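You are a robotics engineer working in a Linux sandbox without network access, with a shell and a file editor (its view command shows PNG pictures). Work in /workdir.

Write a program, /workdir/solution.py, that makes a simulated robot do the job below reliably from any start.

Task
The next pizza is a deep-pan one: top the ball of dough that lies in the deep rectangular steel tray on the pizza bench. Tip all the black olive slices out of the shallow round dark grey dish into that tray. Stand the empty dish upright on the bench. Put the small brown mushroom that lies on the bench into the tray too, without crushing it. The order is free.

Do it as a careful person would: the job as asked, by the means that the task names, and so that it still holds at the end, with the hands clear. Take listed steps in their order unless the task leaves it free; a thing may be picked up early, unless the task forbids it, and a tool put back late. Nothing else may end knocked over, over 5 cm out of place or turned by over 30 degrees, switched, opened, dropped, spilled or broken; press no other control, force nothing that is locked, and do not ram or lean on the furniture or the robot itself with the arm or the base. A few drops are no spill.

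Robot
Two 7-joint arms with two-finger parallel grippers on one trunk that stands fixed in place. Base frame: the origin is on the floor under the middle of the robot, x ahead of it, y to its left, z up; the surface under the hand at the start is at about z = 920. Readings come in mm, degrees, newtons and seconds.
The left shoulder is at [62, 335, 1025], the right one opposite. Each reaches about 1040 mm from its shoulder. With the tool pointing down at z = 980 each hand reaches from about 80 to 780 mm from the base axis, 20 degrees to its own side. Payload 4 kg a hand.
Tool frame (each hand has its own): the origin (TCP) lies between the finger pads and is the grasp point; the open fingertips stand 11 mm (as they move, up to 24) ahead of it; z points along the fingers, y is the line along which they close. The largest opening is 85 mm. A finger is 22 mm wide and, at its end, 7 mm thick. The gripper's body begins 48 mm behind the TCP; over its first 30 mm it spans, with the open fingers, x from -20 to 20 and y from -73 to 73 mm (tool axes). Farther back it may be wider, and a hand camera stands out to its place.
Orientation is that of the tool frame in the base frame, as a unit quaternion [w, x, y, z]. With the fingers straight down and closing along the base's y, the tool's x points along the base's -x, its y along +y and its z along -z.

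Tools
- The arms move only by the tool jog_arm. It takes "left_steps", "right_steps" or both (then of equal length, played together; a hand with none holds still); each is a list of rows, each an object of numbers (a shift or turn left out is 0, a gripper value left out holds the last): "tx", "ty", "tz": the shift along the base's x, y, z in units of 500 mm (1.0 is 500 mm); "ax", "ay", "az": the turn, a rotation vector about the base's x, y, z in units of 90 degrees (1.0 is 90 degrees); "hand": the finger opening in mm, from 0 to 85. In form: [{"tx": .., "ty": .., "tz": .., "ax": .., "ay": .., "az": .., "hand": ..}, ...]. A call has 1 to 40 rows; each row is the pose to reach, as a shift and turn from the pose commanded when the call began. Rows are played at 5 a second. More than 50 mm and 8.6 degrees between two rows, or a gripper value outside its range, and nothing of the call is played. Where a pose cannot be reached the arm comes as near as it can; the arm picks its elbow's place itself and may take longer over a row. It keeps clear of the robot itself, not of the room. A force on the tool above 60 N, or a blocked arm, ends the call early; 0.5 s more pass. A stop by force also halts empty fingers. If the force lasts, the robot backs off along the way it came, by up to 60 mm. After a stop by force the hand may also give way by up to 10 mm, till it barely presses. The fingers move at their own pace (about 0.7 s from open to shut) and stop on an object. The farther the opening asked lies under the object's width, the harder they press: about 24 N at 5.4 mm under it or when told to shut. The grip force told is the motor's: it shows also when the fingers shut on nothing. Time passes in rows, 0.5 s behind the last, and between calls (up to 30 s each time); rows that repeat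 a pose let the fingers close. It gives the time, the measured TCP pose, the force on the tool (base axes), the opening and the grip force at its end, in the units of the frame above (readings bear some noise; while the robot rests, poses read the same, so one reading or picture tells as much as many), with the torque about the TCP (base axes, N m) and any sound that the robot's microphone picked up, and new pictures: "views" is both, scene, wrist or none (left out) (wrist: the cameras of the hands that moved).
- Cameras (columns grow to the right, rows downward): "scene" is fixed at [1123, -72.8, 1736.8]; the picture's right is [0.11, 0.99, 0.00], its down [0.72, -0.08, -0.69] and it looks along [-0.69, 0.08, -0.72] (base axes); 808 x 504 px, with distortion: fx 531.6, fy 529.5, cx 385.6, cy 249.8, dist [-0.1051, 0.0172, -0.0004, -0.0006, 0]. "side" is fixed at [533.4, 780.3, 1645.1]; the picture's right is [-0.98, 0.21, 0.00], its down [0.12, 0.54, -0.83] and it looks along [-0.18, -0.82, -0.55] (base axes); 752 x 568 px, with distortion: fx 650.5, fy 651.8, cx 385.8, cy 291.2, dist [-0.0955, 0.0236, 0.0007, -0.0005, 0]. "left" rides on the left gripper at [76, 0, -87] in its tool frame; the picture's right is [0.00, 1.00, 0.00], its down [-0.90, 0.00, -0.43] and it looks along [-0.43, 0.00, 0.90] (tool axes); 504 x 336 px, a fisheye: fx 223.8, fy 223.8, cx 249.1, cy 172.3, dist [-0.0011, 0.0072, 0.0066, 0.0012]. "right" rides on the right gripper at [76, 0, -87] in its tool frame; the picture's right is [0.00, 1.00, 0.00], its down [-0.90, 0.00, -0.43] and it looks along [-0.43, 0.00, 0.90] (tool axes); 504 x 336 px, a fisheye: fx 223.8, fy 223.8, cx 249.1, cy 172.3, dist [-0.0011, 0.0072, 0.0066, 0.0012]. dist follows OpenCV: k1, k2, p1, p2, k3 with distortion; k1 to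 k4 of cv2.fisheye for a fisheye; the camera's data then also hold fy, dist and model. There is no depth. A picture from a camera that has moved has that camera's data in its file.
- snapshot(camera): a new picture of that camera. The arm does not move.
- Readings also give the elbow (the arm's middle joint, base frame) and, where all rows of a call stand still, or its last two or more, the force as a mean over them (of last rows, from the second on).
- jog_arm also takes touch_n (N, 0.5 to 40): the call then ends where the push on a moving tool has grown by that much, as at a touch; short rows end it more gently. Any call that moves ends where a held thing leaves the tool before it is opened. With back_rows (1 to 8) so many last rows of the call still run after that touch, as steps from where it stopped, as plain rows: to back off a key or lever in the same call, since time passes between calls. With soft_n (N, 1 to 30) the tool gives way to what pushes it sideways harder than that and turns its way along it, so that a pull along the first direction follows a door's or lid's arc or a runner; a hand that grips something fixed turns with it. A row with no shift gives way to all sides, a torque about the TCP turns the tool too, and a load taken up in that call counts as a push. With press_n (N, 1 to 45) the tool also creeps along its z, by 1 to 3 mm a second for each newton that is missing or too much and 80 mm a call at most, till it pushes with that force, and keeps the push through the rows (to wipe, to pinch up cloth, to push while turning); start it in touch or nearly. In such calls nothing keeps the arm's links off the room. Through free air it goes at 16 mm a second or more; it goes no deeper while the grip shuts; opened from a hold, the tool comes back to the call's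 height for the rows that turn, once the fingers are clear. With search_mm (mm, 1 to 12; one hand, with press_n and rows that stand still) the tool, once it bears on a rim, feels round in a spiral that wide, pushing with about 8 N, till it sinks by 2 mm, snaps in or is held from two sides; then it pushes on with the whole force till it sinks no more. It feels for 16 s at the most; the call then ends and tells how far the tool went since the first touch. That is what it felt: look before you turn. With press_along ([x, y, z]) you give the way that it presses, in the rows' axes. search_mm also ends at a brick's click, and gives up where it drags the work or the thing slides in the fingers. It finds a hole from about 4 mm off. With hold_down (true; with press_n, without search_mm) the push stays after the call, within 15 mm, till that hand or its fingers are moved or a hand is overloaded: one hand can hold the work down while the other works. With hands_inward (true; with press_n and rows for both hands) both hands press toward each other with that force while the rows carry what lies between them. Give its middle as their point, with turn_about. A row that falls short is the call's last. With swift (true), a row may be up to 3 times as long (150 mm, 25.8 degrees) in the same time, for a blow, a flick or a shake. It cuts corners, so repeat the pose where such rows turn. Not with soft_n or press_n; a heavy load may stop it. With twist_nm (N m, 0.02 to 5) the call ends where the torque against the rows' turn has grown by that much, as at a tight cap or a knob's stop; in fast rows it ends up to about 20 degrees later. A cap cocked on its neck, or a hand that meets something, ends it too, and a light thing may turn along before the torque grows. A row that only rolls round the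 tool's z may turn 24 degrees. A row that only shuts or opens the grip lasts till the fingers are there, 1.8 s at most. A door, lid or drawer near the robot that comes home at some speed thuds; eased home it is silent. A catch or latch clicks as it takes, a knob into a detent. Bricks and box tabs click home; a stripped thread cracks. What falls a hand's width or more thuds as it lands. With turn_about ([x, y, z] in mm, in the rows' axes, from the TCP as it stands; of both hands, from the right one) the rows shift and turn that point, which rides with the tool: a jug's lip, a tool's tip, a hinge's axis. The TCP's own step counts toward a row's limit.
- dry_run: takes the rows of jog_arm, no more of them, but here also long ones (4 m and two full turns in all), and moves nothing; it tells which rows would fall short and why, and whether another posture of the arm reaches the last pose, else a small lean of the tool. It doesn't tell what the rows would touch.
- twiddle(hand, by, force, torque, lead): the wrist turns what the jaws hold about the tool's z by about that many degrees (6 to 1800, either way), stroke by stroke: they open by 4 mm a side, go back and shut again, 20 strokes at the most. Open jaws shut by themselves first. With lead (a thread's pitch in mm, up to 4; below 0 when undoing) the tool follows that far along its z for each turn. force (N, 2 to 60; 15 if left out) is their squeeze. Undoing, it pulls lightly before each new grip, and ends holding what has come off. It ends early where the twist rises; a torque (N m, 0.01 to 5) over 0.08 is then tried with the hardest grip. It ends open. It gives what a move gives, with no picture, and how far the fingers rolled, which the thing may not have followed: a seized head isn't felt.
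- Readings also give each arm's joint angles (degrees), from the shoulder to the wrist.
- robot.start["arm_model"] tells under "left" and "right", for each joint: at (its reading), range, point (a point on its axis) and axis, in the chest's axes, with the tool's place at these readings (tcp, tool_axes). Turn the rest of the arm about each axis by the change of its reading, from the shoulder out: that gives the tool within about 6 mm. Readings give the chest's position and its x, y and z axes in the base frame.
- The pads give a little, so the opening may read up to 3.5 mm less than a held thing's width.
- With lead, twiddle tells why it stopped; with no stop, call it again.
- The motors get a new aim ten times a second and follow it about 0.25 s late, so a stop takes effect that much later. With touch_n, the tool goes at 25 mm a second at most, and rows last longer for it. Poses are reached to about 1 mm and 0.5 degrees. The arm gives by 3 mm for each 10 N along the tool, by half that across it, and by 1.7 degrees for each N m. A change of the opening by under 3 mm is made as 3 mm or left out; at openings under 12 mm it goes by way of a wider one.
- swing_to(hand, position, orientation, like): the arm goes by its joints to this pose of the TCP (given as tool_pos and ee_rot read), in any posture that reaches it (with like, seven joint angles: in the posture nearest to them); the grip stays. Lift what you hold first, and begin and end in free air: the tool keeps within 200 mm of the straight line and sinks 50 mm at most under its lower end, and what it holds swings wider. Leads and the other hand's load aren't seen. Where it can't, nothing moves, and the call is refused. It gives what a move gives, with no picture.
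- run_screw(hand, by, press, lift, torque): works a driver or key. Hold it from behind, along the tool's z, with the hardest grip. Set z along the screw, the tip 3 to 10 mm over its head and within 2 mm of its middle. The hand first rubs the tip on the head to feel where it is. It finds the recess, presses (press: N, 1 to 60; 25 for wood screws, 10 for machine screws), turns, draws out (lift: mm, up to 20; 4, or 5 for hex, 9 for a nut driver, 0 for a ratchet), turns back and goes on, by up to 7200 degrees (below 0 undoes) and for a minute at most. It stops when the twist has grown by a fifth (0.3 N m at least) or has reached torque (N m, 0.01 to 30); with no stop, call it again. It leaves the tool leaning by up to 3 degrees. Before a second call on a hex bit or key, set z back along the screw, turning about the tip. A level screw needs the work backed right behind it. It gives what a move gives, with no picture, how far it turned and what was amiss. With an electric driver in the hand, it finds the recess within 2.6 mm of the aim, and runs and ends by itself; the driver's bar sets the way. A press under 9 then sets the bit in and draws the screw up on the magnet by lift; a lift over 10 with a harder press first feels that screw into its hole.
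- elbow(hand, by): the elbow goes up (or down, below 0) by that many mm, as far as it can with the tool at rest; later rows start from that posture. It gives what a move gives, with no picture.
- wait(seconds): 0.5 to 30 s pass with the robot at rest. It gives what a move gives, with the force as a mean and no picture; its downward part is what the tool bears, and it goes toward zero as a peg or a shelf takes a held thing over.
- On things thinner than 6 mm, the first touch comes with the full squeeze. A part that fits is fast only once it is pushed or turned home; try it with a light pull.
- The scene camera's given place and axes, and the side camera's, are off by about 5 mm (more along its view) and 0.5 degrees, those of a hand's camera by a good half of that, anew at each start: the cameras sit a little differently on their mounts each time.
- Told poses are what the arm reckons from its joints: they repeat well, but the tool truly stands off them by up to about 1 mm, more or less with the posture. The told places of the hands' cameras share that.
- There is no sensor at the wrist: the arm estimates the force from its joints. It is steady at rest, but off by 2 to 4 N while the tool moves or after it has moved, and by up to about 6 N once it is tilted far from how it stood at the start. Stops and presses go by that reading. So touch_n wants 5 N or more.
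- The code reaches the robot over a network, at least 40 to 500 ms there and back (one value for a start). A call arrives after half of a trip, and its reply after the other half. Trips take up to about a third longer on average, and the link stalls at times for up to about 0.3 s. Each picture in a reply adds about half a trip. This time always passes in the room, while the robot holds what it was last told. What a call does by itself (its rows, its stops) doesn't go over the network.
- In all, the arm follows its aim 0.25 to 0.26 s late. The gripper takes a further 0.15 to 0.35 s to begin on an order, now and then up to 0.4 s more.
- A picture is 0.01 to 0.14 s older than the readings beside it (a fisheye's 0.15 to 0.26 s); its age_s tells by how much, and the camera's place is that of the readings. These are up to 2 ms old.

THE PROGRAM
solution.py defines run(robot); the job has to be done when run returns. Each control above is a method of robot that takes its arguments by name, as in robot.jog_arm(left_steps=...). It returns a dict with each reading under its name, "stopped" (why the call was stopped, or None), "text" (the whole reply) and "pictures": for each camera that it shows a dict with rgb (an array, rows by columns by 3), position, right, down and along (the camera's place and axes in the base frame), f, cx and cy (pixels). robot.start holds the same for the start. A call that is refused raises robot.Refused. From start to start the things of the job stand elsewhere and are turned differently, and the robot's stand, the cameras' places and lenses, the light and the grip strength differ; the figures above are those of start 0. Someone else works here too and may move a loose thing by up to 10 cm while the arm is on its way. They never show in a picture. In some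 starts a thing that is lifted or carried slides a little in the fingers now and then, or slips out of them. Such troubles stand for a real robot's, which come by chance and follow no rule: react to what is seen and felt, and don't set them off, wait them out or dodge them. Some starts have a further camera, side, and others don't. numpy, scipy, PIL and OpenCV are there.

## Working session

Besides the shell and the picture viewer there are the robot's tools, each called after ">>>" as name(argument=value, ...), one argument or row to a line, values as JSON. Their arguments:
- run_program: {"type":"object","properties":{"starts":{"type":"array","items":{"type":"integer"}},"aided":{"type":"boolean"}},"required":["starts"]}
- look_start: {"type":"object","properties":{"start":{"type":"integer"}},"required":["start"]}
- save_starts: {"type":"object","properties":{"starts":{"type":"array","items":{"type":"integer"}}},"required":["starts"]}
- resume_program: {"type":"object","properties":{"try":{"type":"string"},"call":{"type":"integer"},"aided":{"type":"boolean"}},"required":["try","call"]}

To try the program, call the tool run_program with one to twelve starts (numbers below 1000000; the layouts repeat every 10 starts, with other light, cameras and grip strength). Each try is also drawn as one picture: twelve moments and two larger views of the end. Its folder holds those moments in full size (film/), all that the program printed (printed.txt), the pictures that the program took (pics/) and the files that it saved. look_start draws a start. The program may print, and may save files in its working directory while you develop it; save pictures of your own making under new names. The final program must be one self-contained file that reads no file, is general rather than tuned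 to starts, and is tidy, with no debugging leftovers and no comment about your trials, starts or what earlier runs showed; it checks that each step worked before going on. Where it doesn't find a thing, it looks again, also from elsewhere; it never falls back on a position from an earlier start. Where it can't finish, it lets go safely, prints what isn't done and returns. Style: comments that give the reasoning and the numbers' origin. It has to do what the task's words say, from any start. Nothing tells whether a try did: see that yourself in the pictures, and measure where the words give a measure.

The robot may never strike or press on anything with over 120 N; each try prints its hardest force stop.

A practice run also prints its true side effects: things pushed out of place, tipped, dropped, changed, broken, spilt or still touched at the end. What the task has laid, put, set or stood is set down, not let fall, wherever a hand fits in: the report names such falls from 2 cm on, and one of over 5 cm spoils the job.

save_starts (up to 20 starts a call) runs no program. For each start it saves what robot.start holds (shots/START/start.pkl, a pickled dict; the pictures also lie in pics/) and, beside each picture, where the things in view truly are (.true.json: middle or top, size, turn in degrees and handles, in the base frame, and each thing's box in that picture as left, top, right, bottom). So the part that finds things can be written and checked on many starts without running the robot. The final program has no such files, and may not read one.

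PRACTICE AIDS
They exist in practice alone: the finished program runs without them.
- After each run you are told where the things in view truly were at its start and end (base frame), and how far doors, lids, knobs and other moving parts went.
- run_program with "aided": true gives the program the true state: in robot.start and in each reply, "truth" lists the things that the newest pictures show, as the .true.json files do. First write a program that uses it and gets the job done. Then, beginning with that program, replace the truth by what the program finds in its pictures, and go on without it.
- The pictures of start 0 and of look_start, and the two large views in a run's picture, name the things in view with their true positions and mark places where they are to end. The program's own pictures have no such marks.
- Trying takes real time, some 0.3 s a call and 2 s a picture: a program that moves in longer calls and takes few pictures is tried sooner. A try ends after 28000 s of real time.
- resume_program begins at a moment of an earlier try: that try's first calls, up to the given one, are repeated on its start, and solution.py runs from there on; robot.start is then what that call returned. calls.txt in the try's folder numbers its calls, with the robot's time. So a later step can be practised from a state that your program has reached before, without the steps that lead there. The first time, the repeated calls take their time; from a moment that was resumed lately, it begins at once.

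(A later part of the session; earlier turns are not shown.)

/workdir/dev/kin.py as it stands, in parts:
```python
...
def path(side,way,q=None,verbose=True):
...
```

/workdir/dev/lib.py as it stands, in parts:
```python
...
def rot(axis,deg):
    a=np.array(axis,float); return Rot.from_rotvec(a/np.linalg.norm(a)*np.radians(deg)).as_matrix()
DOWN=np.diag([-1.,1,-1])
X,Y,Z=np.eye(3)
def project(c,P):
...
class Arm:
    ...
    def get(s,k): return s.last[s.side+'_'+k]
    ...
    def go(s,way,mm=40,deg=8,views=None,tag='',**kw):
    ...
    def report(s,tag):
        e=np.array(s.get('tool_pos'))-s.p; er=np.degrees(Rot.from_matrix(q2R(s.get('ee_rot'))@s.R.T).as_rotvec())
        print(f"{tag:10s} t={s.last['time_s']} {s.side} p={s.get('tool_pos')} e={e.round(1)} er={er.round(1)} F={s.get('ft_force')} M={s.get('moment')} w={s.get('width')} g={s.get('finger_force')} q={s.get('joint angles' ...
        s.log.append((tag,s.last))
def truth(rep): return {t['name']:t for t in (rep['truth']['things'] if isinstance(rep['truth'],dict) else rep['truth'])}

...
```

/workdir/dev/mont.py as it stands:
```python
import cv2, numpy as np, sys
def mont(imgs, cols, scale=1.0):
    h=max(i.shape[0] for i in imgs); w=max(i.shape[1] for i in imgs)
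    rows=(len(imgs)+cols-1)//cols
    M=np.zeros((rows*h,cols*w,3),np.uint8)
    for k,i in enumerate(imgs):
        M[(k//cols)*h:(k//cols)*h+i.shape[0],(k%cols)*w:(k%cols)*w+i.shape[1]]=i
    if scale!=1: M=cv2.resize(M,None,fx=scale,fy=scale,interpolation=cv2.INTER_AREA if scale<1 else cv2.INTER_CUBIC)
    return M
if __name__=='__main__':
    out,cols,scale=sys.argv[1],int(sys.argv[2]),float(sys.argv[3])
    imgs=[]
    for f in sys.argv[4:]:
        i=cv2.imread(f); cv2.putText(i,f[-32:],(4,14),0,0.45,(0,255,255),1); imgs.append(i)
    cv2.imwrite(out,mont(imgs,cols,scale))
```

View /workdir/v/a.png

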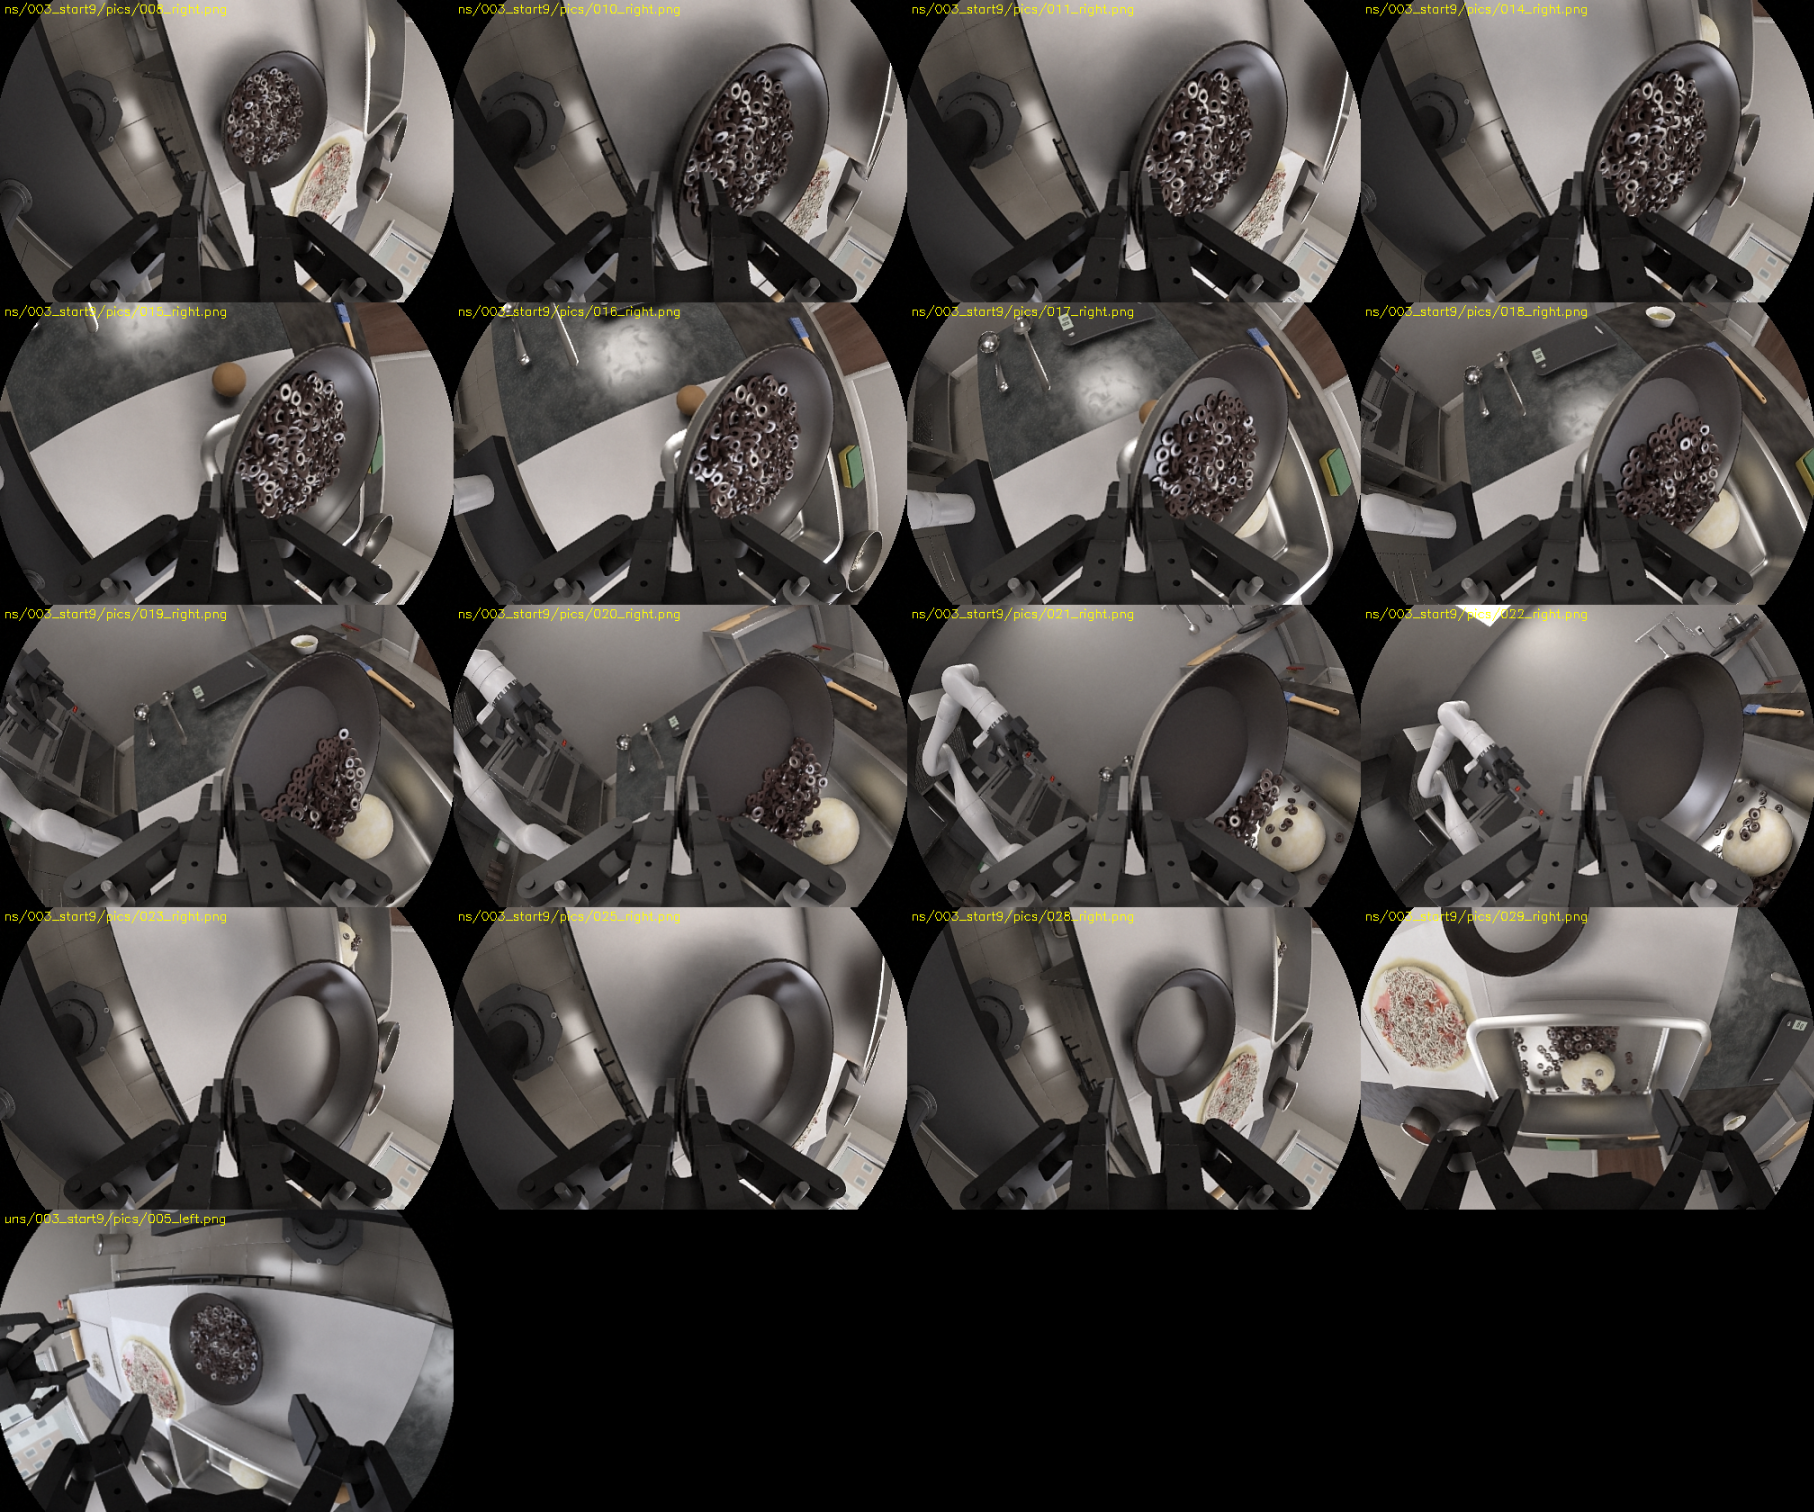

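View /workdir/runs/003_start9/film.png

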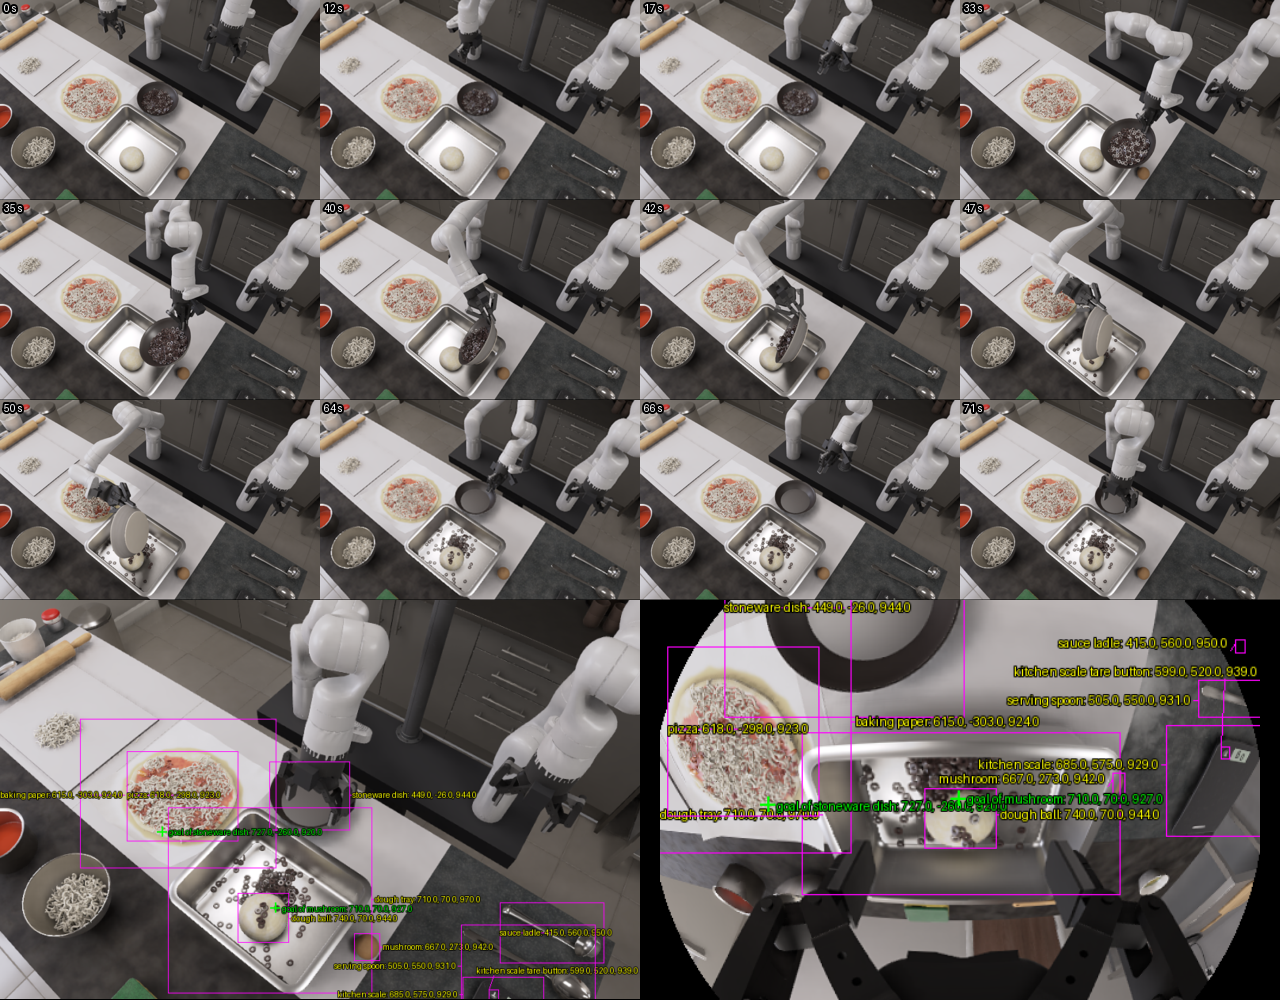

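```bash
cd /workdir; cat > dev/e3.py <<'E'
def main(robot,log):
    T=truth(robot.start)
    L=Arm(robot,'left',log)
    m=np.array(T['mushroom']['centre'])
    seq={316:(49,46,43),337:(51,48,45,42,39),479:(50,47,44,41,38,35,30,0),481:(49.5,46.5)}[int(m[0])]
    L.go([(m+[0,0,130],DOWN)],tag='above')
    L.go([(m+[0,0,8],DOWN)],mm=25,tag='at')
    L.go([(L.p,L.R,56)]*4,tag='w56')
    for w in seq:
        r=L.go([(L.p,L.R,w)]*4,tag=f'w{w}')
    L.go([(m+[0,0,60],DOWN)],mm=15,views='wrist',tag='lift')
    L.go([(m+[0,0,8],DOWN)],mm=15,tag='down')
    L.go([(L.p,L.R,85)]*4,tag='open')
    L.go([(m+[0,0,60],DOWN)],views='wrist',tag='above')
E
sed -i 's/^        print(f"{tag:10s} t=/        if VERB: print(f"{tag:10s} t=/; s/^X,Y,Z=np.eye(3)/X,Y,Z=np.eye(3); VERB=False/' dev/lib.py
cat dev/lib.py dev/e3.py > solution.py; python3 -c "
import pickle
for i in range(20):
    s=pickle.load(open(f'/workdir/shots/{i}/start.pkl','rb'))
    print(i,s['left_joint angles'],s['right_joint angles'],s['right_ee_rot'])
"
```

```text
0 [25.1, 4.2, -4.8, 60.4, 0.4, 115.6, 150.2] [23.4, 5.1, -7.6, 59.3, 0.7, 115.7, 149.3] [0.0, 0.0, 1.0, 0.0]
1 [32.3, 10.3, -2.6, 52.9, 0.5, 116.8, 145.3] [29.0, 9.5, -6.1, 54.1, 1.1, 116.5, 145.5] [0.0, 0.0, 1.0, 0.0]
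2 [26.4, 8.8, -8.5, 55.0, 1.5, 116.4, 145.7] [-107.8, -18.0, -80.1, 89.9, -17.8, 93.1, -152.7] [0.0, -0.001, 1.0, 0.0]
3 [27.1, 6.6, -5.1, 57.4, 0.6, 116.0, 148.1] [30.3, 10.1, -5.1, 53.2, 1.0, 116.7, 145.1] [0.0, 0.0, 1.0, 0.0]
4 [28.5, 4.1, -1.0, 60.2, 0.1, 115.7, 150.6] [28.5, 9.0, -6.3, 54.6, 1.1, 116.4, 145.8] [0.0, 0.0, 1.0, 0.0]
5 [26.8, 7.6, -6.6, 56.2, 0.9, 116.1, 147.0] [80.7, -7.4, 74.2, 93.0, 7.1, 89.1, 173.2] [0.0, 0.0, 1.0, 0.0]
6 [27.9, 3.1, -0.6, 61.4, 0.0, 115.5, 151.6] [27.1, 8.0, -6.7, 55.9, 1.0, 116.2, 146.7] [0.0, 0.0, 1.0, 0.0]
7 [56.3, -2.4, 29.6, 66.5, 1.3, 115.4, 153.9] [27.7, 10.2, -8.7, 53.2, 1.7, 116.7, 144.5] [0.0, 0.0, 1.0, 0.0]
8 [33.0, 12.2, -3.9, 50.6, 1.1, 117.2, 143.4] [27.4, 3.9, -2.3, 60.3, 0.4, 115.6, 150.7] [0.002, -0.002, 1.0, -0.001]
9 [22.7, 4.8, -8.1, 59.6, 0.8, 115.7, 149.5] [-107.8, -17.9, -80.0, 89.8, -17.7, 93.2, -152.7] [0.001, 0.0, 1.0, 0.0]
10 [24.8, 7.2, -8.6, 56.8, 1.1, 116.0, 147.1] [26.3, 4.9, -4.1, 59.4, 0.4, 115.7, 149.8] [0.0, 0.0, 1.0, 0.0]
11 [30.0, 13.5, -10.3, 49.1, 3.0, 117.4, 141.5] [26.2, 4.8, -4.1, 59.5, 0.3, 115.6, 149.9] [0.001, -0.001, 1.0, 0.001]
12 [29.0, 6.6, -2.7, 57.5, 0.4, 116.0, 148.4] [37.1, 14.2, -0.6, 48.0, 0.2, 117.5, 142.4] [0.003, 0.0, 1.0, 0.002]
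13 [31.5, 10.4, -3.7, 52.9, 0.8, 116.7, 145.3] [29.5, 9.9, -5.9, 53.6, 1.1, 116.5, 145.0] [0.0, 0.001, 1.0, 0.001]
14 [27.7, 1.2, 0.9, 63.2, -0.3, 115.3, 153.1] [104.6, -28.0, 69.9, 92.9, 26.4, 96.7, 146.2] [0.0, 0.0, 1.0, 0.0]
15 [28.9, 5.0, -1.2, 59.3, 0.1, 115.7, 149.9] [26.7, 8.2, -7.5, 55.7, 1.2, 116.2, 146.4] [0.0, -0.001, 1.0, 0.0]
16 [28.2, 5.8, -3.0, 58.4, 0.3, 115.8, 148.9] [29.5, 9.9, -6.0, 53.5, 1.1, 116.6, 145.2] [0.001, -0.001, 1.0, 0.001]
17 [23.0, 6.5, -9.8, 57.7, 1.2, 115.9, 147.8] [80.7, -7.4, 74.3, 92.9, 7.1, 89.1, 173.2] [0.0, 0.001, 1.0, 0.0]
18 [24.6, 7.1, -8.5, 56.9, 1.2, 116.0, 147.3] [32.1, 11.8, -4.6, 51.1, 1.1, 117.1, 143.9] [0.001, -0.001, 1.0, 0.0]
19 [24.9, 3.6, -4.4, 60.8, 0.3, 115.6, 150.8] [36.6, 13.7, -0.6, 48.6, 0.2, 117.5, 142.9] [0.002, 0.0, 1.0, 0.001]
```

>>> run_program(
  starts=[0,1,3,5],
  aided=true,
)

```text
start 0: the program ran to its end; ended at 16 s after 10 calls; force stops 0; side effects: none; picture: runs/004_start0/film.png
truly, at the start (base frame, mm): stoneware dish middle [376.0, -92.0, 943.0], turned 98.0 degrees; dough tray middle [660.0, -30.0, 970.0], turned 90.0 degrees; pizza bench top [677.0, -360.0, 920.0], turned 90.0 degrees; mushroom middle [316.0, 215.0, 942.0], turned -165.0 degrees
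truly, at the end (base frame, mm): stoneware dish middle [376.0, -92.0, 943.0], turned 98.0 degrees; dough tray middle [660.0, -30.0, 970.0], turned 90.0 degrees; pizza bench top [677.0, -360.0, 920.0], turned 90.0 degrees; mushroom middle [316.0, 215.0, 942.0], turned -164.0 degrees; sauce ladle middle [365.0, 460.0, 950.0], turned 98.0 degrees; kitchen scale tare button middle [549.0, 420.0, 939.0], slid to -0.0 (shut 0.0, open 2.0); serving spoon middle [455.0, 450.0, 931.0], turned 93.0 degrees; kitchen scale middle [635.0, 475.0, 929.0], turned -90.0 degrees
truly, parts that move: kitchen scale tare button slides from 0 (shut) to 2 (open) mm: -0 at the start, -0 to -0 on the way, -0 at the end
STOP stopped in row 4 (left hand): the held thing left the tool; the commanded pose is now the measured one

start 1: the program ran to its end; ended at 20 s after 12 calls; force stops 0; side effects: mushroom broken; mushroom was let fall 4 cm into its place; picture: runs/004_start1/film.png
truly, at the start (base frame, mm): stoneware dish middle [350.0, -113.0, 943.0], turned 90.0 degrees; dough tray middle [610.0, -30.0, 970.0], turned 90.0 degrees; pizza bench top [627.0, -360.0, 920.0], turned 90.0 degrees; mushroom middle [337.0, 120.0, 942.0], turned 158.0 degrees
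truly, at the end (base frame, mm): stoneware dish middle [350.0, -113.0, 943.0], turned 90.0 degrees; dough tray middle [610.0, -30.0, 970.0], turned 90.0 degrees; pizza bench top [627.0, -360.0, 920.0], turned 90.0 degrees; mushroom middle [421.0, 147.0, 941.0], turned 103.0 degrees; dough ball middle [640.0, -30.0, 944.0]; kitchen scale tare button middle [499.0, 420.0, 939.0], slid to -0.0 (shut 0.0, open 2.0); sauce ladle middle [315.0, 460.0, 950.0], turned 98.0 degrees; serving spoon middle [405.0, 450.0, 931.0], turned 93.0 degrees; kitchen scale middle [585.0, 475.0, 929.0], turned -90.0 degrees
truly, parts that move: kitchen scale tare button slides from 0 (shut) to 2 (open) mm: -0 at the start, -0 to -0 on the way, -0 at the end
STOP stopped in row 4 (left hand): the held thing left the tool; the commanded pose is now the measured one
STOP stopped in row 4 (left hand): the held thing left the tool; the commanded pose is now the measured one

start 3: the program ran to its end; ended at 28 s after 15 calls; force stops 0; side effects: mushroom broken; picture: runs/004_start3/film.png
truly, at the start (base frame, mm): stoneware dish middle [400.0, -63.0, 943.0], turned 90.0 degrees; dough tray middle [660.0, 20.0, 970.0], turned 90.0 degrees; pizza bench top [677.0, -310.0, 920.0], turned 90.0 degrees; mushroom middle [479.0, 99.0, 942.0], turned -42.0 degrees
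truly, at the end (base frame, mm): stoneware dish middle [400.0, -63.0, 943.0], turned 90.0 degrees; dough tray middle [660.0, 20.0, 970.0], turned 90.0 degrees; pizza bench top [677.0, -310.0, 920.0], turned 90.0 degrees; mushroom middle [480.0, 99.0, 942.0], turned -42.0 degrees; dough ball middle [690.0, 20.0, 944.0]; kitchen scale tare button middle [549.0, 470.0, 939.0], slid to -0.0 (shut 0.0, open 2.0)
truly, parts that move: kitchen scale tare button slides from 0 (shut) to 2 (open) mm: -0 at the start, -0 to -0 on the way, -0 at the end; top bench unit drawer slides from 0 (shut) to 475 (open) mm: 0 at the start, 0 to 0 on the way, 0 at the end
STOP stopped in row 4 (left hand): the held thing left the tool; the commanded pose is now the measured one
STOP stopped in row 4 (left hand): the held thing left the tool; the commanded pose is now the measured one
STOP stopped in row 4 (left hand): the held thing left the tool; the commanded pose is now the measured one

start 5: the program ran to its end; ended at 16 s after 9 calls; force stops 0; side effects: none; picture: runs/004_start5/film.png
truly, at the start (base frame, mm): stoneware dish middle [400.0, -63.0, 943.0], turned 90.0 degrees; dough tray middle [660.0, 20.0, 970.0], turned 90.0 degrees; pizza bench top [677.0, -310.0, 920.0], turned 90.0 degrees; mushroom middle [481.0, 229.0, 942.0], turned 111.0 degrees; baking paper middle [565.0, -353.0, 924.0], its own corners [[732.0, -515.0, 971.0], [733.0, -197.0, 970.0], [388.0, -178.0, 920.0], [388.0, -526.0, 921.0]], 100% lying open; pizza middle [568.0, -348.0, 923.0]; pepper strip middle [591.0, -465.0, 929.0]; top bench unit drawer middle [528.0, -290.0, 744.0], slid to 0.0 (shut 0.0, open 475.0)
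truly, at the end (base frame, mm): stoneware dish middle [400.0, -63.0, 943.0], turned 90.0 degrees; dough tray middle [660.0, 20.0, 970.0], turned 90.0 degrees; pizza bench top [677.0, -310.0, 920.0], turned 90.0 degrees; mushroom middle [482.0, 230.0, 942.0], turned 111.0 degrees; kitchen scale tare button middle [549.0, 470.0, 939.0], slid to -0.0 (shut 0.0, open 2.0); baking paper middle [565.0, -353.0, 924.0], its own corners [[732.0, -515.0, 971.0], [733.0, -197.0, 970.0], [388.0, -178.0, 920.0], [388.0, -526.0, 921.0]], 100% lying open; pizza middle [568.0, -348.0, 923.0]; dough ball middle [690.0, 20.0, 944.0]; pepper strip middle [591.0, -465.0, 929.0]; serving spoon middle [455.0, 500.0, 931.0], turned 93.0 degrees; kitchen scale middle [635.0, 525.0, 929.0], turned -90.0 degrees; sauce ladle middle [365.0, 510.0, 950.0], turned 98.0 degrees; top bench unit drawer middle [528.0, -290.0, 744.0], slid to 0.0 (shut 0.0, open 475.0)
truly, parts that move: top bench unit drawer slides from 0 (shut) to 475 (open) mm: 0 at the start, 0 to 0 on the way, 0 at the end; kitchen scale tare button slides from 0 (shut) to 2 (open) mm: -0 at the start, -0 to -0 on the way, -0 at the end
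```

```bash
cd /workdir; python3 - <<'E'
import pickle
for n in (0,1,3,5):
    l=pickle.load(open(f'runs/004_start{n}/log.pkl','rb'))
    print(n,[(t,r['left_width'],r['left_finger_force'],'STOP' if r['stopped'] else '',[ (x['centre'],x['tilt']) for x in r.get('truth',[]) if x['name']=='mushroom']) for t,r in l[2:]])
E
python3 dev/mont.py v/a.png 4 0.9 $(for n in 0 1 3 5; do ls runs/004_start$n/pics/*left.png | tail -n 2; done)
```

```text
0 [('w56', 56.4, 0.0, '', [([316.0, 215.0, 942.0], 0)]), ('w49', 49.2, 0.1, '', [([316.0, 215.0, 942.0], 0)]), ('w46', 48.8, 0.1, 'STOP', [([316.0, 215.0, 942.0], 0)]), ('w43', 45.2, 6.0, '', [([316.0, 215.0, 942.0], 0)]), ('lift', 45.2, 6.2, '', [([317.0, 215.0, 994.0], 1)]), ('down', 45.2, 6.4, '', [([317.0, 215.0, 942.0], 0)]), ('open', 85.2, 0.0, '', [([316.0, 215.0, 942.0], 0)]), ('above', 85.2, 0.1, '', [([316.0, 215.0, 942.0], 0)])]
1 [('w56', 56.4, 0.1, '', [([337.0, 120.0, 942.0], 0)]), ('w51', 51.3, 0.1, '', [([337.0, 120.0, 942.0], 0)]), ('w48', 48.8, 0.6, '', [([337.0, 120.0, 942.0], 1)]), ('w45', 45.3, 0.0, 'STOP', [([337.0, 120.0, 942.0], 0)]), ('w42', 42.3, 4.7, '', [([337.0, 120.0, 942.0], 0)]), ('w39', 41.2, 0.1, 'STOP', [([337.0, 120.0, 942.0], 0)]), ('lift', 39.6, 0.1, '', [([427.0, 145.0, 943.0], 152)]), ('down', 39.6, 0.0, '', [([421.0, 147.0, 941.0], 167)]), ('open', 85.1, 0.0, '', [([421.0, 147.0, 941.0], 167)]), ('above', 85.1, 0.1, '', [([421.0, 147.0, 941.0], 167)])]
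3 [('w56', 56.5, 0.1, '', [([479.0, 99.0, 942.0], 0)]), ('w50', 50.4, 0.0, '', [([479.0, 99.0, 942.0], 0)]), ('w47', 47.5, 0.0, 'STOP', [([479.0, 99.0, 942.0], 0)]), ('w44', 53.3, 1.7, 'STOP', [([479.0, 99.0, 942.0], 0)]), ('w41', 45.7, 10.6, 'STOP', [([479.0, 99.0, 942.0], 0)]), ('w38', 42.5, 14.0, '', [([479.0, 99.0, 942.0], 0)]), ('w35', 39.6, 16.1, '', [([479.0, 99.0, 942.0], 0)]), ('w30', 36.0, 18.6, '', [([479.0, 99.0, 942.0], 0)]), ('w0', 34.6, 27.6, '', [([479.0, 99.0, 942.0], 0)]), ('lift', 34.6, 26.9, '', [([479.0, 99.0, 993.0], 0)]), ('down', 34.6, 26.9, '', [([480.0, 99.0, 942.0], 0)]), ('open', 85.3, 0.0, '', [([480.0, 99.0, 942.0], 0)]), ('above', 85.3, 0.0, '', [([480.0, 99.0, 942.0], 0)])]
5 [('w56', 56.3, 0.1, '', [([481.0, 229.0, 942.0], 0)]), ('w49.5', 49.3, 0.0, '', [([481.0, 229.0, 942.0], 0)]), ('w46.5', 47.7, 2.1, '', [([481.0, 229.0, 942.0], 0)]), ('lift', 47.7, 1.9, '', [([481.0, 230.0, 994.0], 0)]), ('down', 47.7, 1.3, '', [([482.0, 230.0, 942.0], 0)]), ('open', 85.1, 0.1, '', [([482.0, 230.0, 942.0], 0)]), ('above', 85.1, 0.0, '', [([482.0, 230.0, 942.0], 0)])]
```

View /workdir/v/a.png

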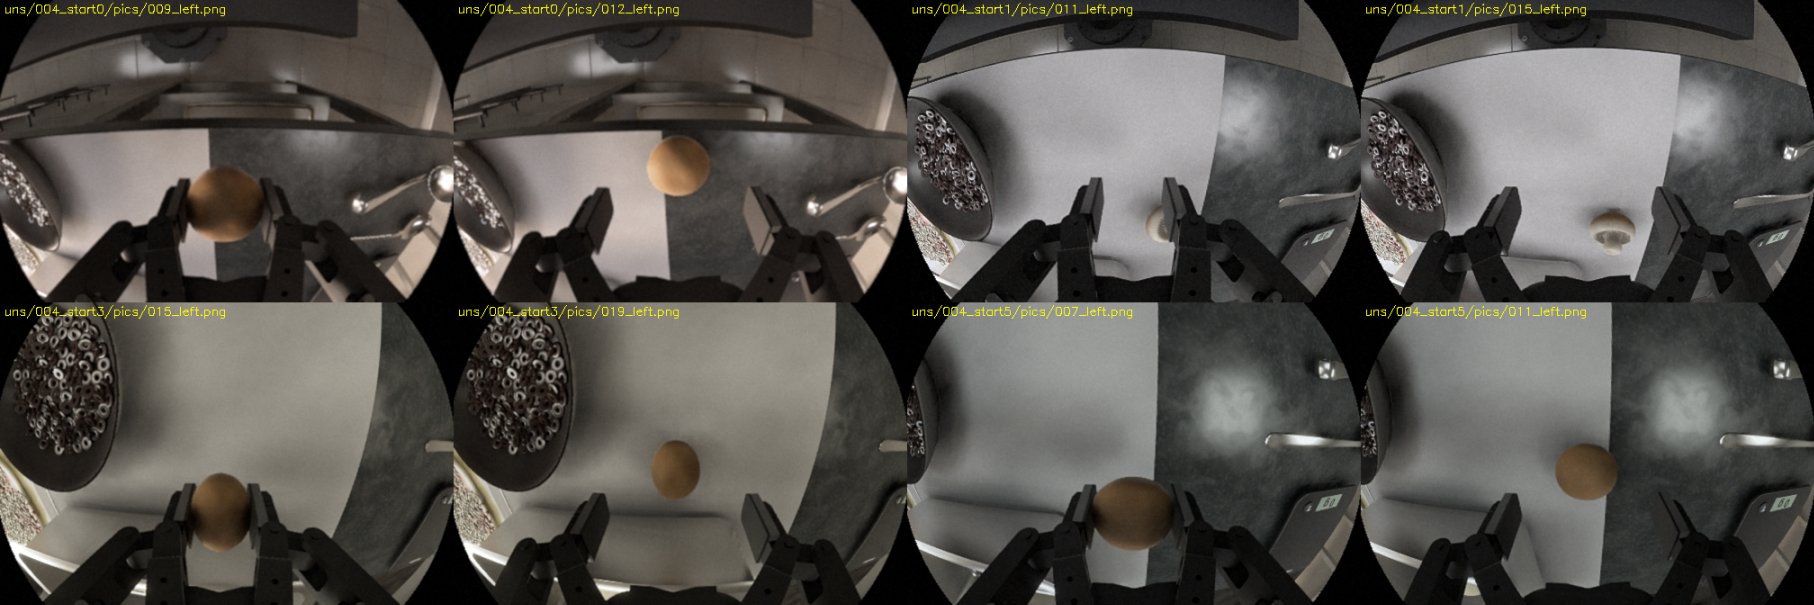

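```bash
cd /workdir; cat > dev/e3.py <<'E'
def main(robot,log):
    T=truth(robot.start)
    L=Arm(robot,'left',log)
    m=np.array(T['mushroom']['centre'])
    L.go([(m+[0,0,130],DOWN)],tag='above')
    for w0,w,dz in ((85,46,8),(54,46,8),(52,45,8),(54,46,14),(54,45,14),(54,44,14)):
        L.go([(m+[0,0,dz],DOWN)],mm=25,tag='at')
        L.go([(L.p,L.R,w0)]*3,tag='pre')
        r=L.go([(L.p,L.R,w)]*4,tag=f'{w0}>{w}@{dz}')
        L.go([(L.p,L.R)]*2,tag='hold')
        L.go([(m+[0,0,dz+15],DOWN)],mm=8,tag='lift')
        L.go([(m+[0,0,dz],DOWN)],mm=8,tag='down')
        L.go([(L.p,L.R,85)]*3,tag='open',views='wrist')
        m=np.array(truth(L.last)['mushroom']['centre'])
E
cat dev/lib.py dev/e3.py > solution.py; cat > dev/show3.py <<'E'
import pickle,sys
for d in sys.argv[1:]:
    l=pickle.load(open(f'{d}/log.pkl','rb')); print(d,end='')
    for t,r in l[1:]:
        if t in('at','pre','down'): continue
        if '>' in t: print()
        print(t,r['left_width'],r['left_finger_force'],'STOP' if r['stopped'] else '',*[ (x['centre'][2],x['tilt'],x['size'])[:3 if t=='open' else 2] for x in r.get('truth',[]) if x['name']=='mushroom' and t in('lift','open')],end=' | ')
    print()
E
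```

```text
(no output)
```

>>> run_program(
  starts=[1,3],
  aided=true,
)

```text
start 1: the program ran to its end; ended at 56 s after 43 calls; force stops 0; side effects: mushroom broken; picture: runs/005_start1/film.png
truly, at the start (base frame, mm): stoneware dish middle [350.0, -113.0, 943.0], turned 90.0 degrees; dough tray middle [610.0, -30.0, 970.0], turned 90.0 degrees; pizza bench top [627.0, -360.0, 920.0], turned 90.0 degrees; mushroom middle [337.0, 120.0, 942.0], turned 158.0 degrees
truly, at the end (base frame, mm): stoneware dish middle [350.0, -113.0, 943.0], turned 90.0 degrees; dough tray middle [610.0, -30.0, 970.0], turned 90.0 degrees; pizza bench top [627.0, -360.0, 920.0], turned 90.0 degrees; mushroom middle [336.0, 120.0, 942.0], turned 158.0 degrees; dough ball middle [640.0, -30.0, 944.0]; kitchen scale tare button middle [499.0, 420.0, 939.0], slid to -0.0 (shut 0.0, open 2.0); sauce ladle middle [315.0, 460.0, 950.0], turned 98.0 degrees; serving spoon middle [405.0, 450.0, 931.0], turned 93.0 degrees; kitchen scale middle [585.0, 475.0, 929.0], turned -90.0 degrees
truly, parts that move: kitchen scale tare button slides from 0 (shut) to 2 (open) mm: -0 at the start, -0 to -0 on the way, -0 at the end
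STOP stopped in row 4 (left hand): the held thing left the tool; the commanded pose is now the measured one

start 3: the program ran to its end; ended at 61 s after 43 calls; force stops 0; side effects: none; picture: runs/005_start3/film.png
truly, at the start (base frame, mm): stoneware dish middle [400.0, -63.0, 943.0], turned 90.0 degrees; dough tray middle [660.0, 20.0, 970.0], turned 90.0 degrees; pizza bench top [677.0, -310.0, 920.0], turned 90.0 degrees; mushroom middle [479.0, 99.0, 942.0], turned -42.0 degrees
truly, at the end (base frame, mm): stoneware dish middle [400.0, -63.0, 943.0], turned 90.0 degrees; dough tray middle [660.0, 20.0, 970.0], turned 90.0 degrees; pizza bench top [677.0, -310.0, 920.0], turned 90.0 degrees; mushroom middle [479.0, 98.0, 942.0], turned -42.0 degrees; dough ball middle [690.0, 20.0, 944.0]; kitchen scale tare button middle [549.0, 470.0, 939.0], slid to -0.0 (shut 0.0, open 2.0); top bench unit drawer middle [528.0, -290.0, 744.0], slid to 0.0 (shut 0.0, open 475.0)
truly, parts that move: kitchen scale tare button slides from 0 (shut) to 2 (open) mm: -0 at the start, -0 to -0 on the way, -0 at the end; top bench unit drawer slides from 0 (shut) to 475 (open) mm: 0 at the start, 0 to 0 on the way, 0 at the end
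```

```bash
cd /workdir; python3 dev/show3.py runs/005_*
```

```text
runs/005_start1
85>46@8 47.1 4.4  | hold 47.1 4.0  | lift 47.1 4.7  (957.0, 1) | open 85.1 0.0  (942.0, 0, [50.0, 50.0, 44.0]) | 
54>46@8 46.7 4.5  | hold 46.7 5.0  | lift 46.7 5.3  (957.0, 1) | open 85.1 0.0  (942.0, 0, [50.0, 50.0, 44.0]) | 
52>45@8 46.0 0.0 STOP | hold 46.0 0.0  | lift 46.0 0.1  (942.0, 0) | open 85.1 0.1  (942.0, 0, [50.0, 50.0, 44.0]) | 
54>46@14 46.0 0.0  | hold 46.0 0.1  | lift 46.0 0.0  (942.0, 0) | open 85.1 0.0  (942.0, 0, [50.0, 50.0, 44.0]) | 
54>45@14 45.3 0.2  | hold 45.3 0.1  | lift 45.3 0.2  (942.0, 0) | open 85.1 0.0  (942.0, 0, [50.0, 50.0, 44.0]) | 
54>44@14 44.4 0.6  | hold 44.4 0.2  | lift 44.4 0.4  (957.0, 0) | open 85.1 0.0  (942.0, 0, [50.0, 50.0, 44.0]) | 
runs/005_start3
85>46@8 47.5 3.5  | hold 47.5 3.4  | lift 47.5 3.4  (957.0, 0) | open 85.3 0.1  (942.0, 0, [50.0, 50.0, 44.0]) | 
54>46@8 47.2 3.6  | hold 47.2 4.0  | lift 47.2 3.4  (957.0, 0) | open 85.3 0.1  (942.0, 0, [50.0, 50.0, 44.0]) | 
52>45@8 46.8 5.7  | hold 46.8 5.5  | lift 46.8 5.7  (957.0, 0) | open 85.3 0.2  (942.0, 0, [50.0, 50.0, 44.0]) | 
54>46@14 47.2 4.5  | hold 47.2 4.5  | lift 47.2 4.0  (957.0, 0) | open 85.3 0.1  (942.0, 0, [50.0, 50.0, 44.0]) | 
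54>45@14 46.8 4.7  | hold 46.8 5.5  | lift 46.8 5.8  (957.0, 0) | open 85.0 0.0  (942.0, 0, [50.0, 50.0, 44.0]) | 
54>44@14 46.8 5.6  | hold 46.8 6.2  | lift 46.8 5.9  (956.0, 0) | open 85.3 0.1  (942.0, 0, [50.0, 50.0, 44.0]) | 
```

```bash
cd /workdir; cat >> dev/lib.py <<'E'
def dish_grip(sg,phi,psi,lean=29,depth=12):
    """tool pose in the dish frame (origin rim centre, +x = lip direction). sg=+1 left arm, -1 right"""
    u=rot(Z,sg*phi)@X; L=np.radians(lean)
    g=np.sin(L)*u+np.cos(L)*Z; t=np.cross(Z,u)*-sg
    if phi<0 or True: pass
    w=np.cos(np.radians(psi))*g+np.sin(np.radians(psi))*t
    x=np.sin(np.radians(psi))*g-np.cos(np.radians(psi))*t
    z=-w
    return u*93.5-g*depth,np.c_[x,np.cross(z,x),z]
def dish_pose(lip,az,tilt):
    R=rot(Z,az)@rot(Y,tilt); return np.array(lip,float)-R@X*95,R
E
cd dev; cat > k3.py <<'E'
from kin import *
import io,contextlib
def test(side,c,t,phi,psi,az0,azs):
    sg=1 if side=='left' else -1
    gp,gR=dish_grip(sg,phi,psi)
    def tool(p,R): return p+R@gp,R@gR
    D=(np.r_[c,966.],rot(Z,sg*az0))
    g,R0=tool(*D)
    way=[(g-R0[:,2]*110,R0),(g,R0),(g+[0,0,115],R0)]
    for (a,z),az in zip(((25,1065),(45,1030),(60,1015),(90,1010),(120,1015),(130,1020)),azs):
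        d=rot(Z,sg*az)@X
        way.append(tool(*dish_pose(np.r_[t,z]-d*25-[10,0,0],sg*az,a)))
    b=io.StringIO()
    with contextlib.redirect_stdout(b): path(side,way)
    return b.getvalue()
if __name__=='__main__':
    print(test('right',[376,-92],[660,-30],180,30,-20,(-35,-50,-60,-70,-75,-75)))
    print(test('right',[450,-13],[710,70],180,30,-20,(-35,-50,-60,-70,-75,-75)))
    print(test('right',[376,-92],[660,-30],150,0,-20,(-35,-50,-60,-70,-75,-75)))
    print(test('right',[376,-92],[660,-30],160,15,-20,(-35,-50,-60,-70,-75,-75)))
E
python3 k3.py
```

```text
[ 269. -189. 1039.] [  5. -19.  17. 137. -41.  61. 150.] err 0.0 elbow [ -75. -346. 1423.] wrist [ 200. -379. 1273.]
[ 294. -122.  956.] [-77.  -6. -74. 145. -69.  48. 174.] err 1.5 elbow [  39. -286. 1443.] wrist [ 226. -311. 1191.]
[ 294. -122. 1071.] [-63. -27. -40. 129. -58.  85. 158.] err 0.1 elbow [ -35. -159. 1398.] wrist [ 224. -312. 1305.]
[ 490. -142. 1133.] [-21.  37. -58.  61.   0.  96.  96.] err 0.1 elbow [ 288. -427. 1365.] wrist [ 564. -279. 1400.]
[ 546. -154. 1152.] [ -9.  41. -45.  48.   3. 107. 103.] err 57.2 elbow [ 326. -379. 1347.] wrist [ 608. -252. 1405.]
[ 587. -139. 1168.] [  2.  42. -36.  48.   9. 107. 105.] err 139.2 elbow [ 340. -325. 1339.] wrist [ 613. -172. 1372.]
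[ 638.  -63. 1193.] [ 11.  44. -26.  48.   6. 107. 105.] err 247.1 elbow [ 344. -281. 1331.] wrist [ 613. -119. 1343.]
[ 665.   25. 1178.] [ 32.  47.   1.  48.   4. 107. 104.] err 331.4 elbow [ 322. -171. 1313.] wrist [ 5.850e+02 -1.000e+00  1.289e+03]
[ 672.   52. 1167.] [ 32.  47.   1.  48.   4. 107. 104.] err 349.0 elbow [ 322. -171. 1313.] wrist [ 5.850e+02 -1.000e+00  1.289e+03]

[ 343. -110. 1039.] [ 12.  -7.   4. 129. -50.  48. 142.] err 0.0 elbow [  13. -346. 1442.] wrist [ 274. -300. 1273.]
[368. -43. 956.] [ 19.   9.  -4. 133. -77.  29. 163.] err 0.0 elbow [ 126. -313. 1440.] wrist [ 298. -233. 1190.]
[ 368.  -43. 1071.] [ 20.  -3.  -1. 120. -45.  43. 124.] err 0.0 elbow [  39. -343. 1445.] wrist [ 298. -233. 1305.]
[ 540.  -42. 1133.] [ 16.  39.   3.  43. -32. 104. 106.] err 0.3 elbow [ 314. -263. 1353.] wrist [ 614. -180. 1400.]
[ 596.  -54. 1152.] [  8.  51. -38.  27.   2. 112.  97.] err 74.4 elbow [ 381. -292. 1294.] wrist [ 651. -160. 1387.]
[ 637.  -39. 1168.] [ 15.  49. -22.  27.  -0. 112. 105.] err 137.7 elbow [ 366. -256. 1304.] wrist [ 636. -122. 1391.]
[ 688.   37. 1193.] [ 32.  49.  -2.  27.   8. 112. 115.] err 246.5 elbow [ 332. -169. 1302.] wrist [ 585.    0. 1380.]
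[ 715.  125. 1178.] [ 35.  49.  -2.  27.   8. 112. 115.] err 326.1 elbow [ 323. -154. 1302.] wrist [ 566.   29. 1380.]
[ 722.  152. 1167.] [ 35.  49.  -2.  27.   8. 112. 115.] err 351.4 elbow [ 322. -153. 1302.] wrist [ 564.   31. 1380.]

[ 285. -200. 1052.] [ 12. -24.   3. 130. -22.  54. 141.] err 0.0 elbow [-108. -372. 1408.] wrist [ 189. -315. 1322.]
[ 320. -159.  956.] [ 20.  -8.   1. 141. -35.  26. 151.] err 0.0 elbow [   9. -354. 1442.] wrist [ 223. -274. 1226.]
[ 320. -159. 1071.] [ 14. -18.  -3. 123. -21.  51. 133.] err 0.1 elbow [ -65. -367. 1425.] wrist [ 223. -274. 1341.]
[ 524. -172. 1128.] [ 12.  28.   3.  55. -15. 101. 140.] err 0.0 elbow [ 257. -293. 1394.] wrist [ 564. -235. 1428.]
[ 585. -176. 1143.] [  9.  41. -18.  39.   9. 112. 141.] err 64.5 elbow [ 331. -291. 1344.] wrist [ 616. -174. 1405.]
[ 628. -155. 1158.] [ 20.  43. -10.  39.  17. 112. 148.] err 124.3 elbow [ 330. -239. 1334.] wrist [ 608.  -98. 1379.]
[ 679.  -78. 1181.] [ 37.  51.   1.  39.  38. 112. 148.] err 210.8 elbow [ 322. -137. 1291.] wrist [ 570.   57. 1289.]
[ 706.    8. 1168.] [ 45.  55.   1.  39.  54. 112. 148.] err 254.8 elbow [ 308.  -93. 1268.] wrist [ 530.  128. 1246.]
[ 712.   33. 1158.] [ 46.  55.   2.  39.  57. 112. 148.] err 272.8 elbow [ 303.  -88. 1268.] wrist [ 521.  137. 1246.]

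[ 288. -203. 1048.] [  8. -18.  12. 129. -31.  62. 152.] err 0.0 elbow [ -64. -353. 1426.] wrist [ 228. -358. 1310.]
[ 309. -148.  956.] [ 15.  -4.   7. 140. -49.  37. 164.] err 0.0 elbow [  36. -342. 1445.] wrist [ 249. -303. 1217.]
[ 309. -148. 1071.] [ 13. -15.   4. 123. -32.  58. 139.] err 0.0 elbow [ -44. -359. 1431.] wrist [ 249. -303. 1332.]
[ 511. -164. 1130.] [ 11.  32.   7.  52. -24. 109. 134.] err 0.0 elbow [ 282. -294. 1380.] wrist [ 593. -259. 1413.]
[ 572. -170. 1148.] [ -0.  42. -34.  46.   8. 109. 124.] err 87.3 elbow [ 337. -337. 1341.] wrist [ 619. -206. 1385.]
[ 615. -151. 1163.] [ 10.  42. -25.  46.  15. 109. 128.] err 152.1 elbow [ 337. -286. 1338.] wrist [ 611. -134. 1367.]
[ 666.  -74. 1187.] [ 30.  47. -10.  46.  31. 109. 128.] err 248.2 elbow [ 328. -182. 1314.] wrist [ 575.   12. 1304.]
[ 693.   15. 1174.] [ 43.  50.   2.  46.  42. 109. 128.] err 292.8 elbow [ 300. -114. 1294.] wrist [ 530.   98. 1264.]
[ 700.   40. 1163.] [ 45.  50.   3.  46.  45. 109. 128.] err 309.4 elbow [ 294. -108. 1294.] wrist [ 522.  107. 1263.]
```

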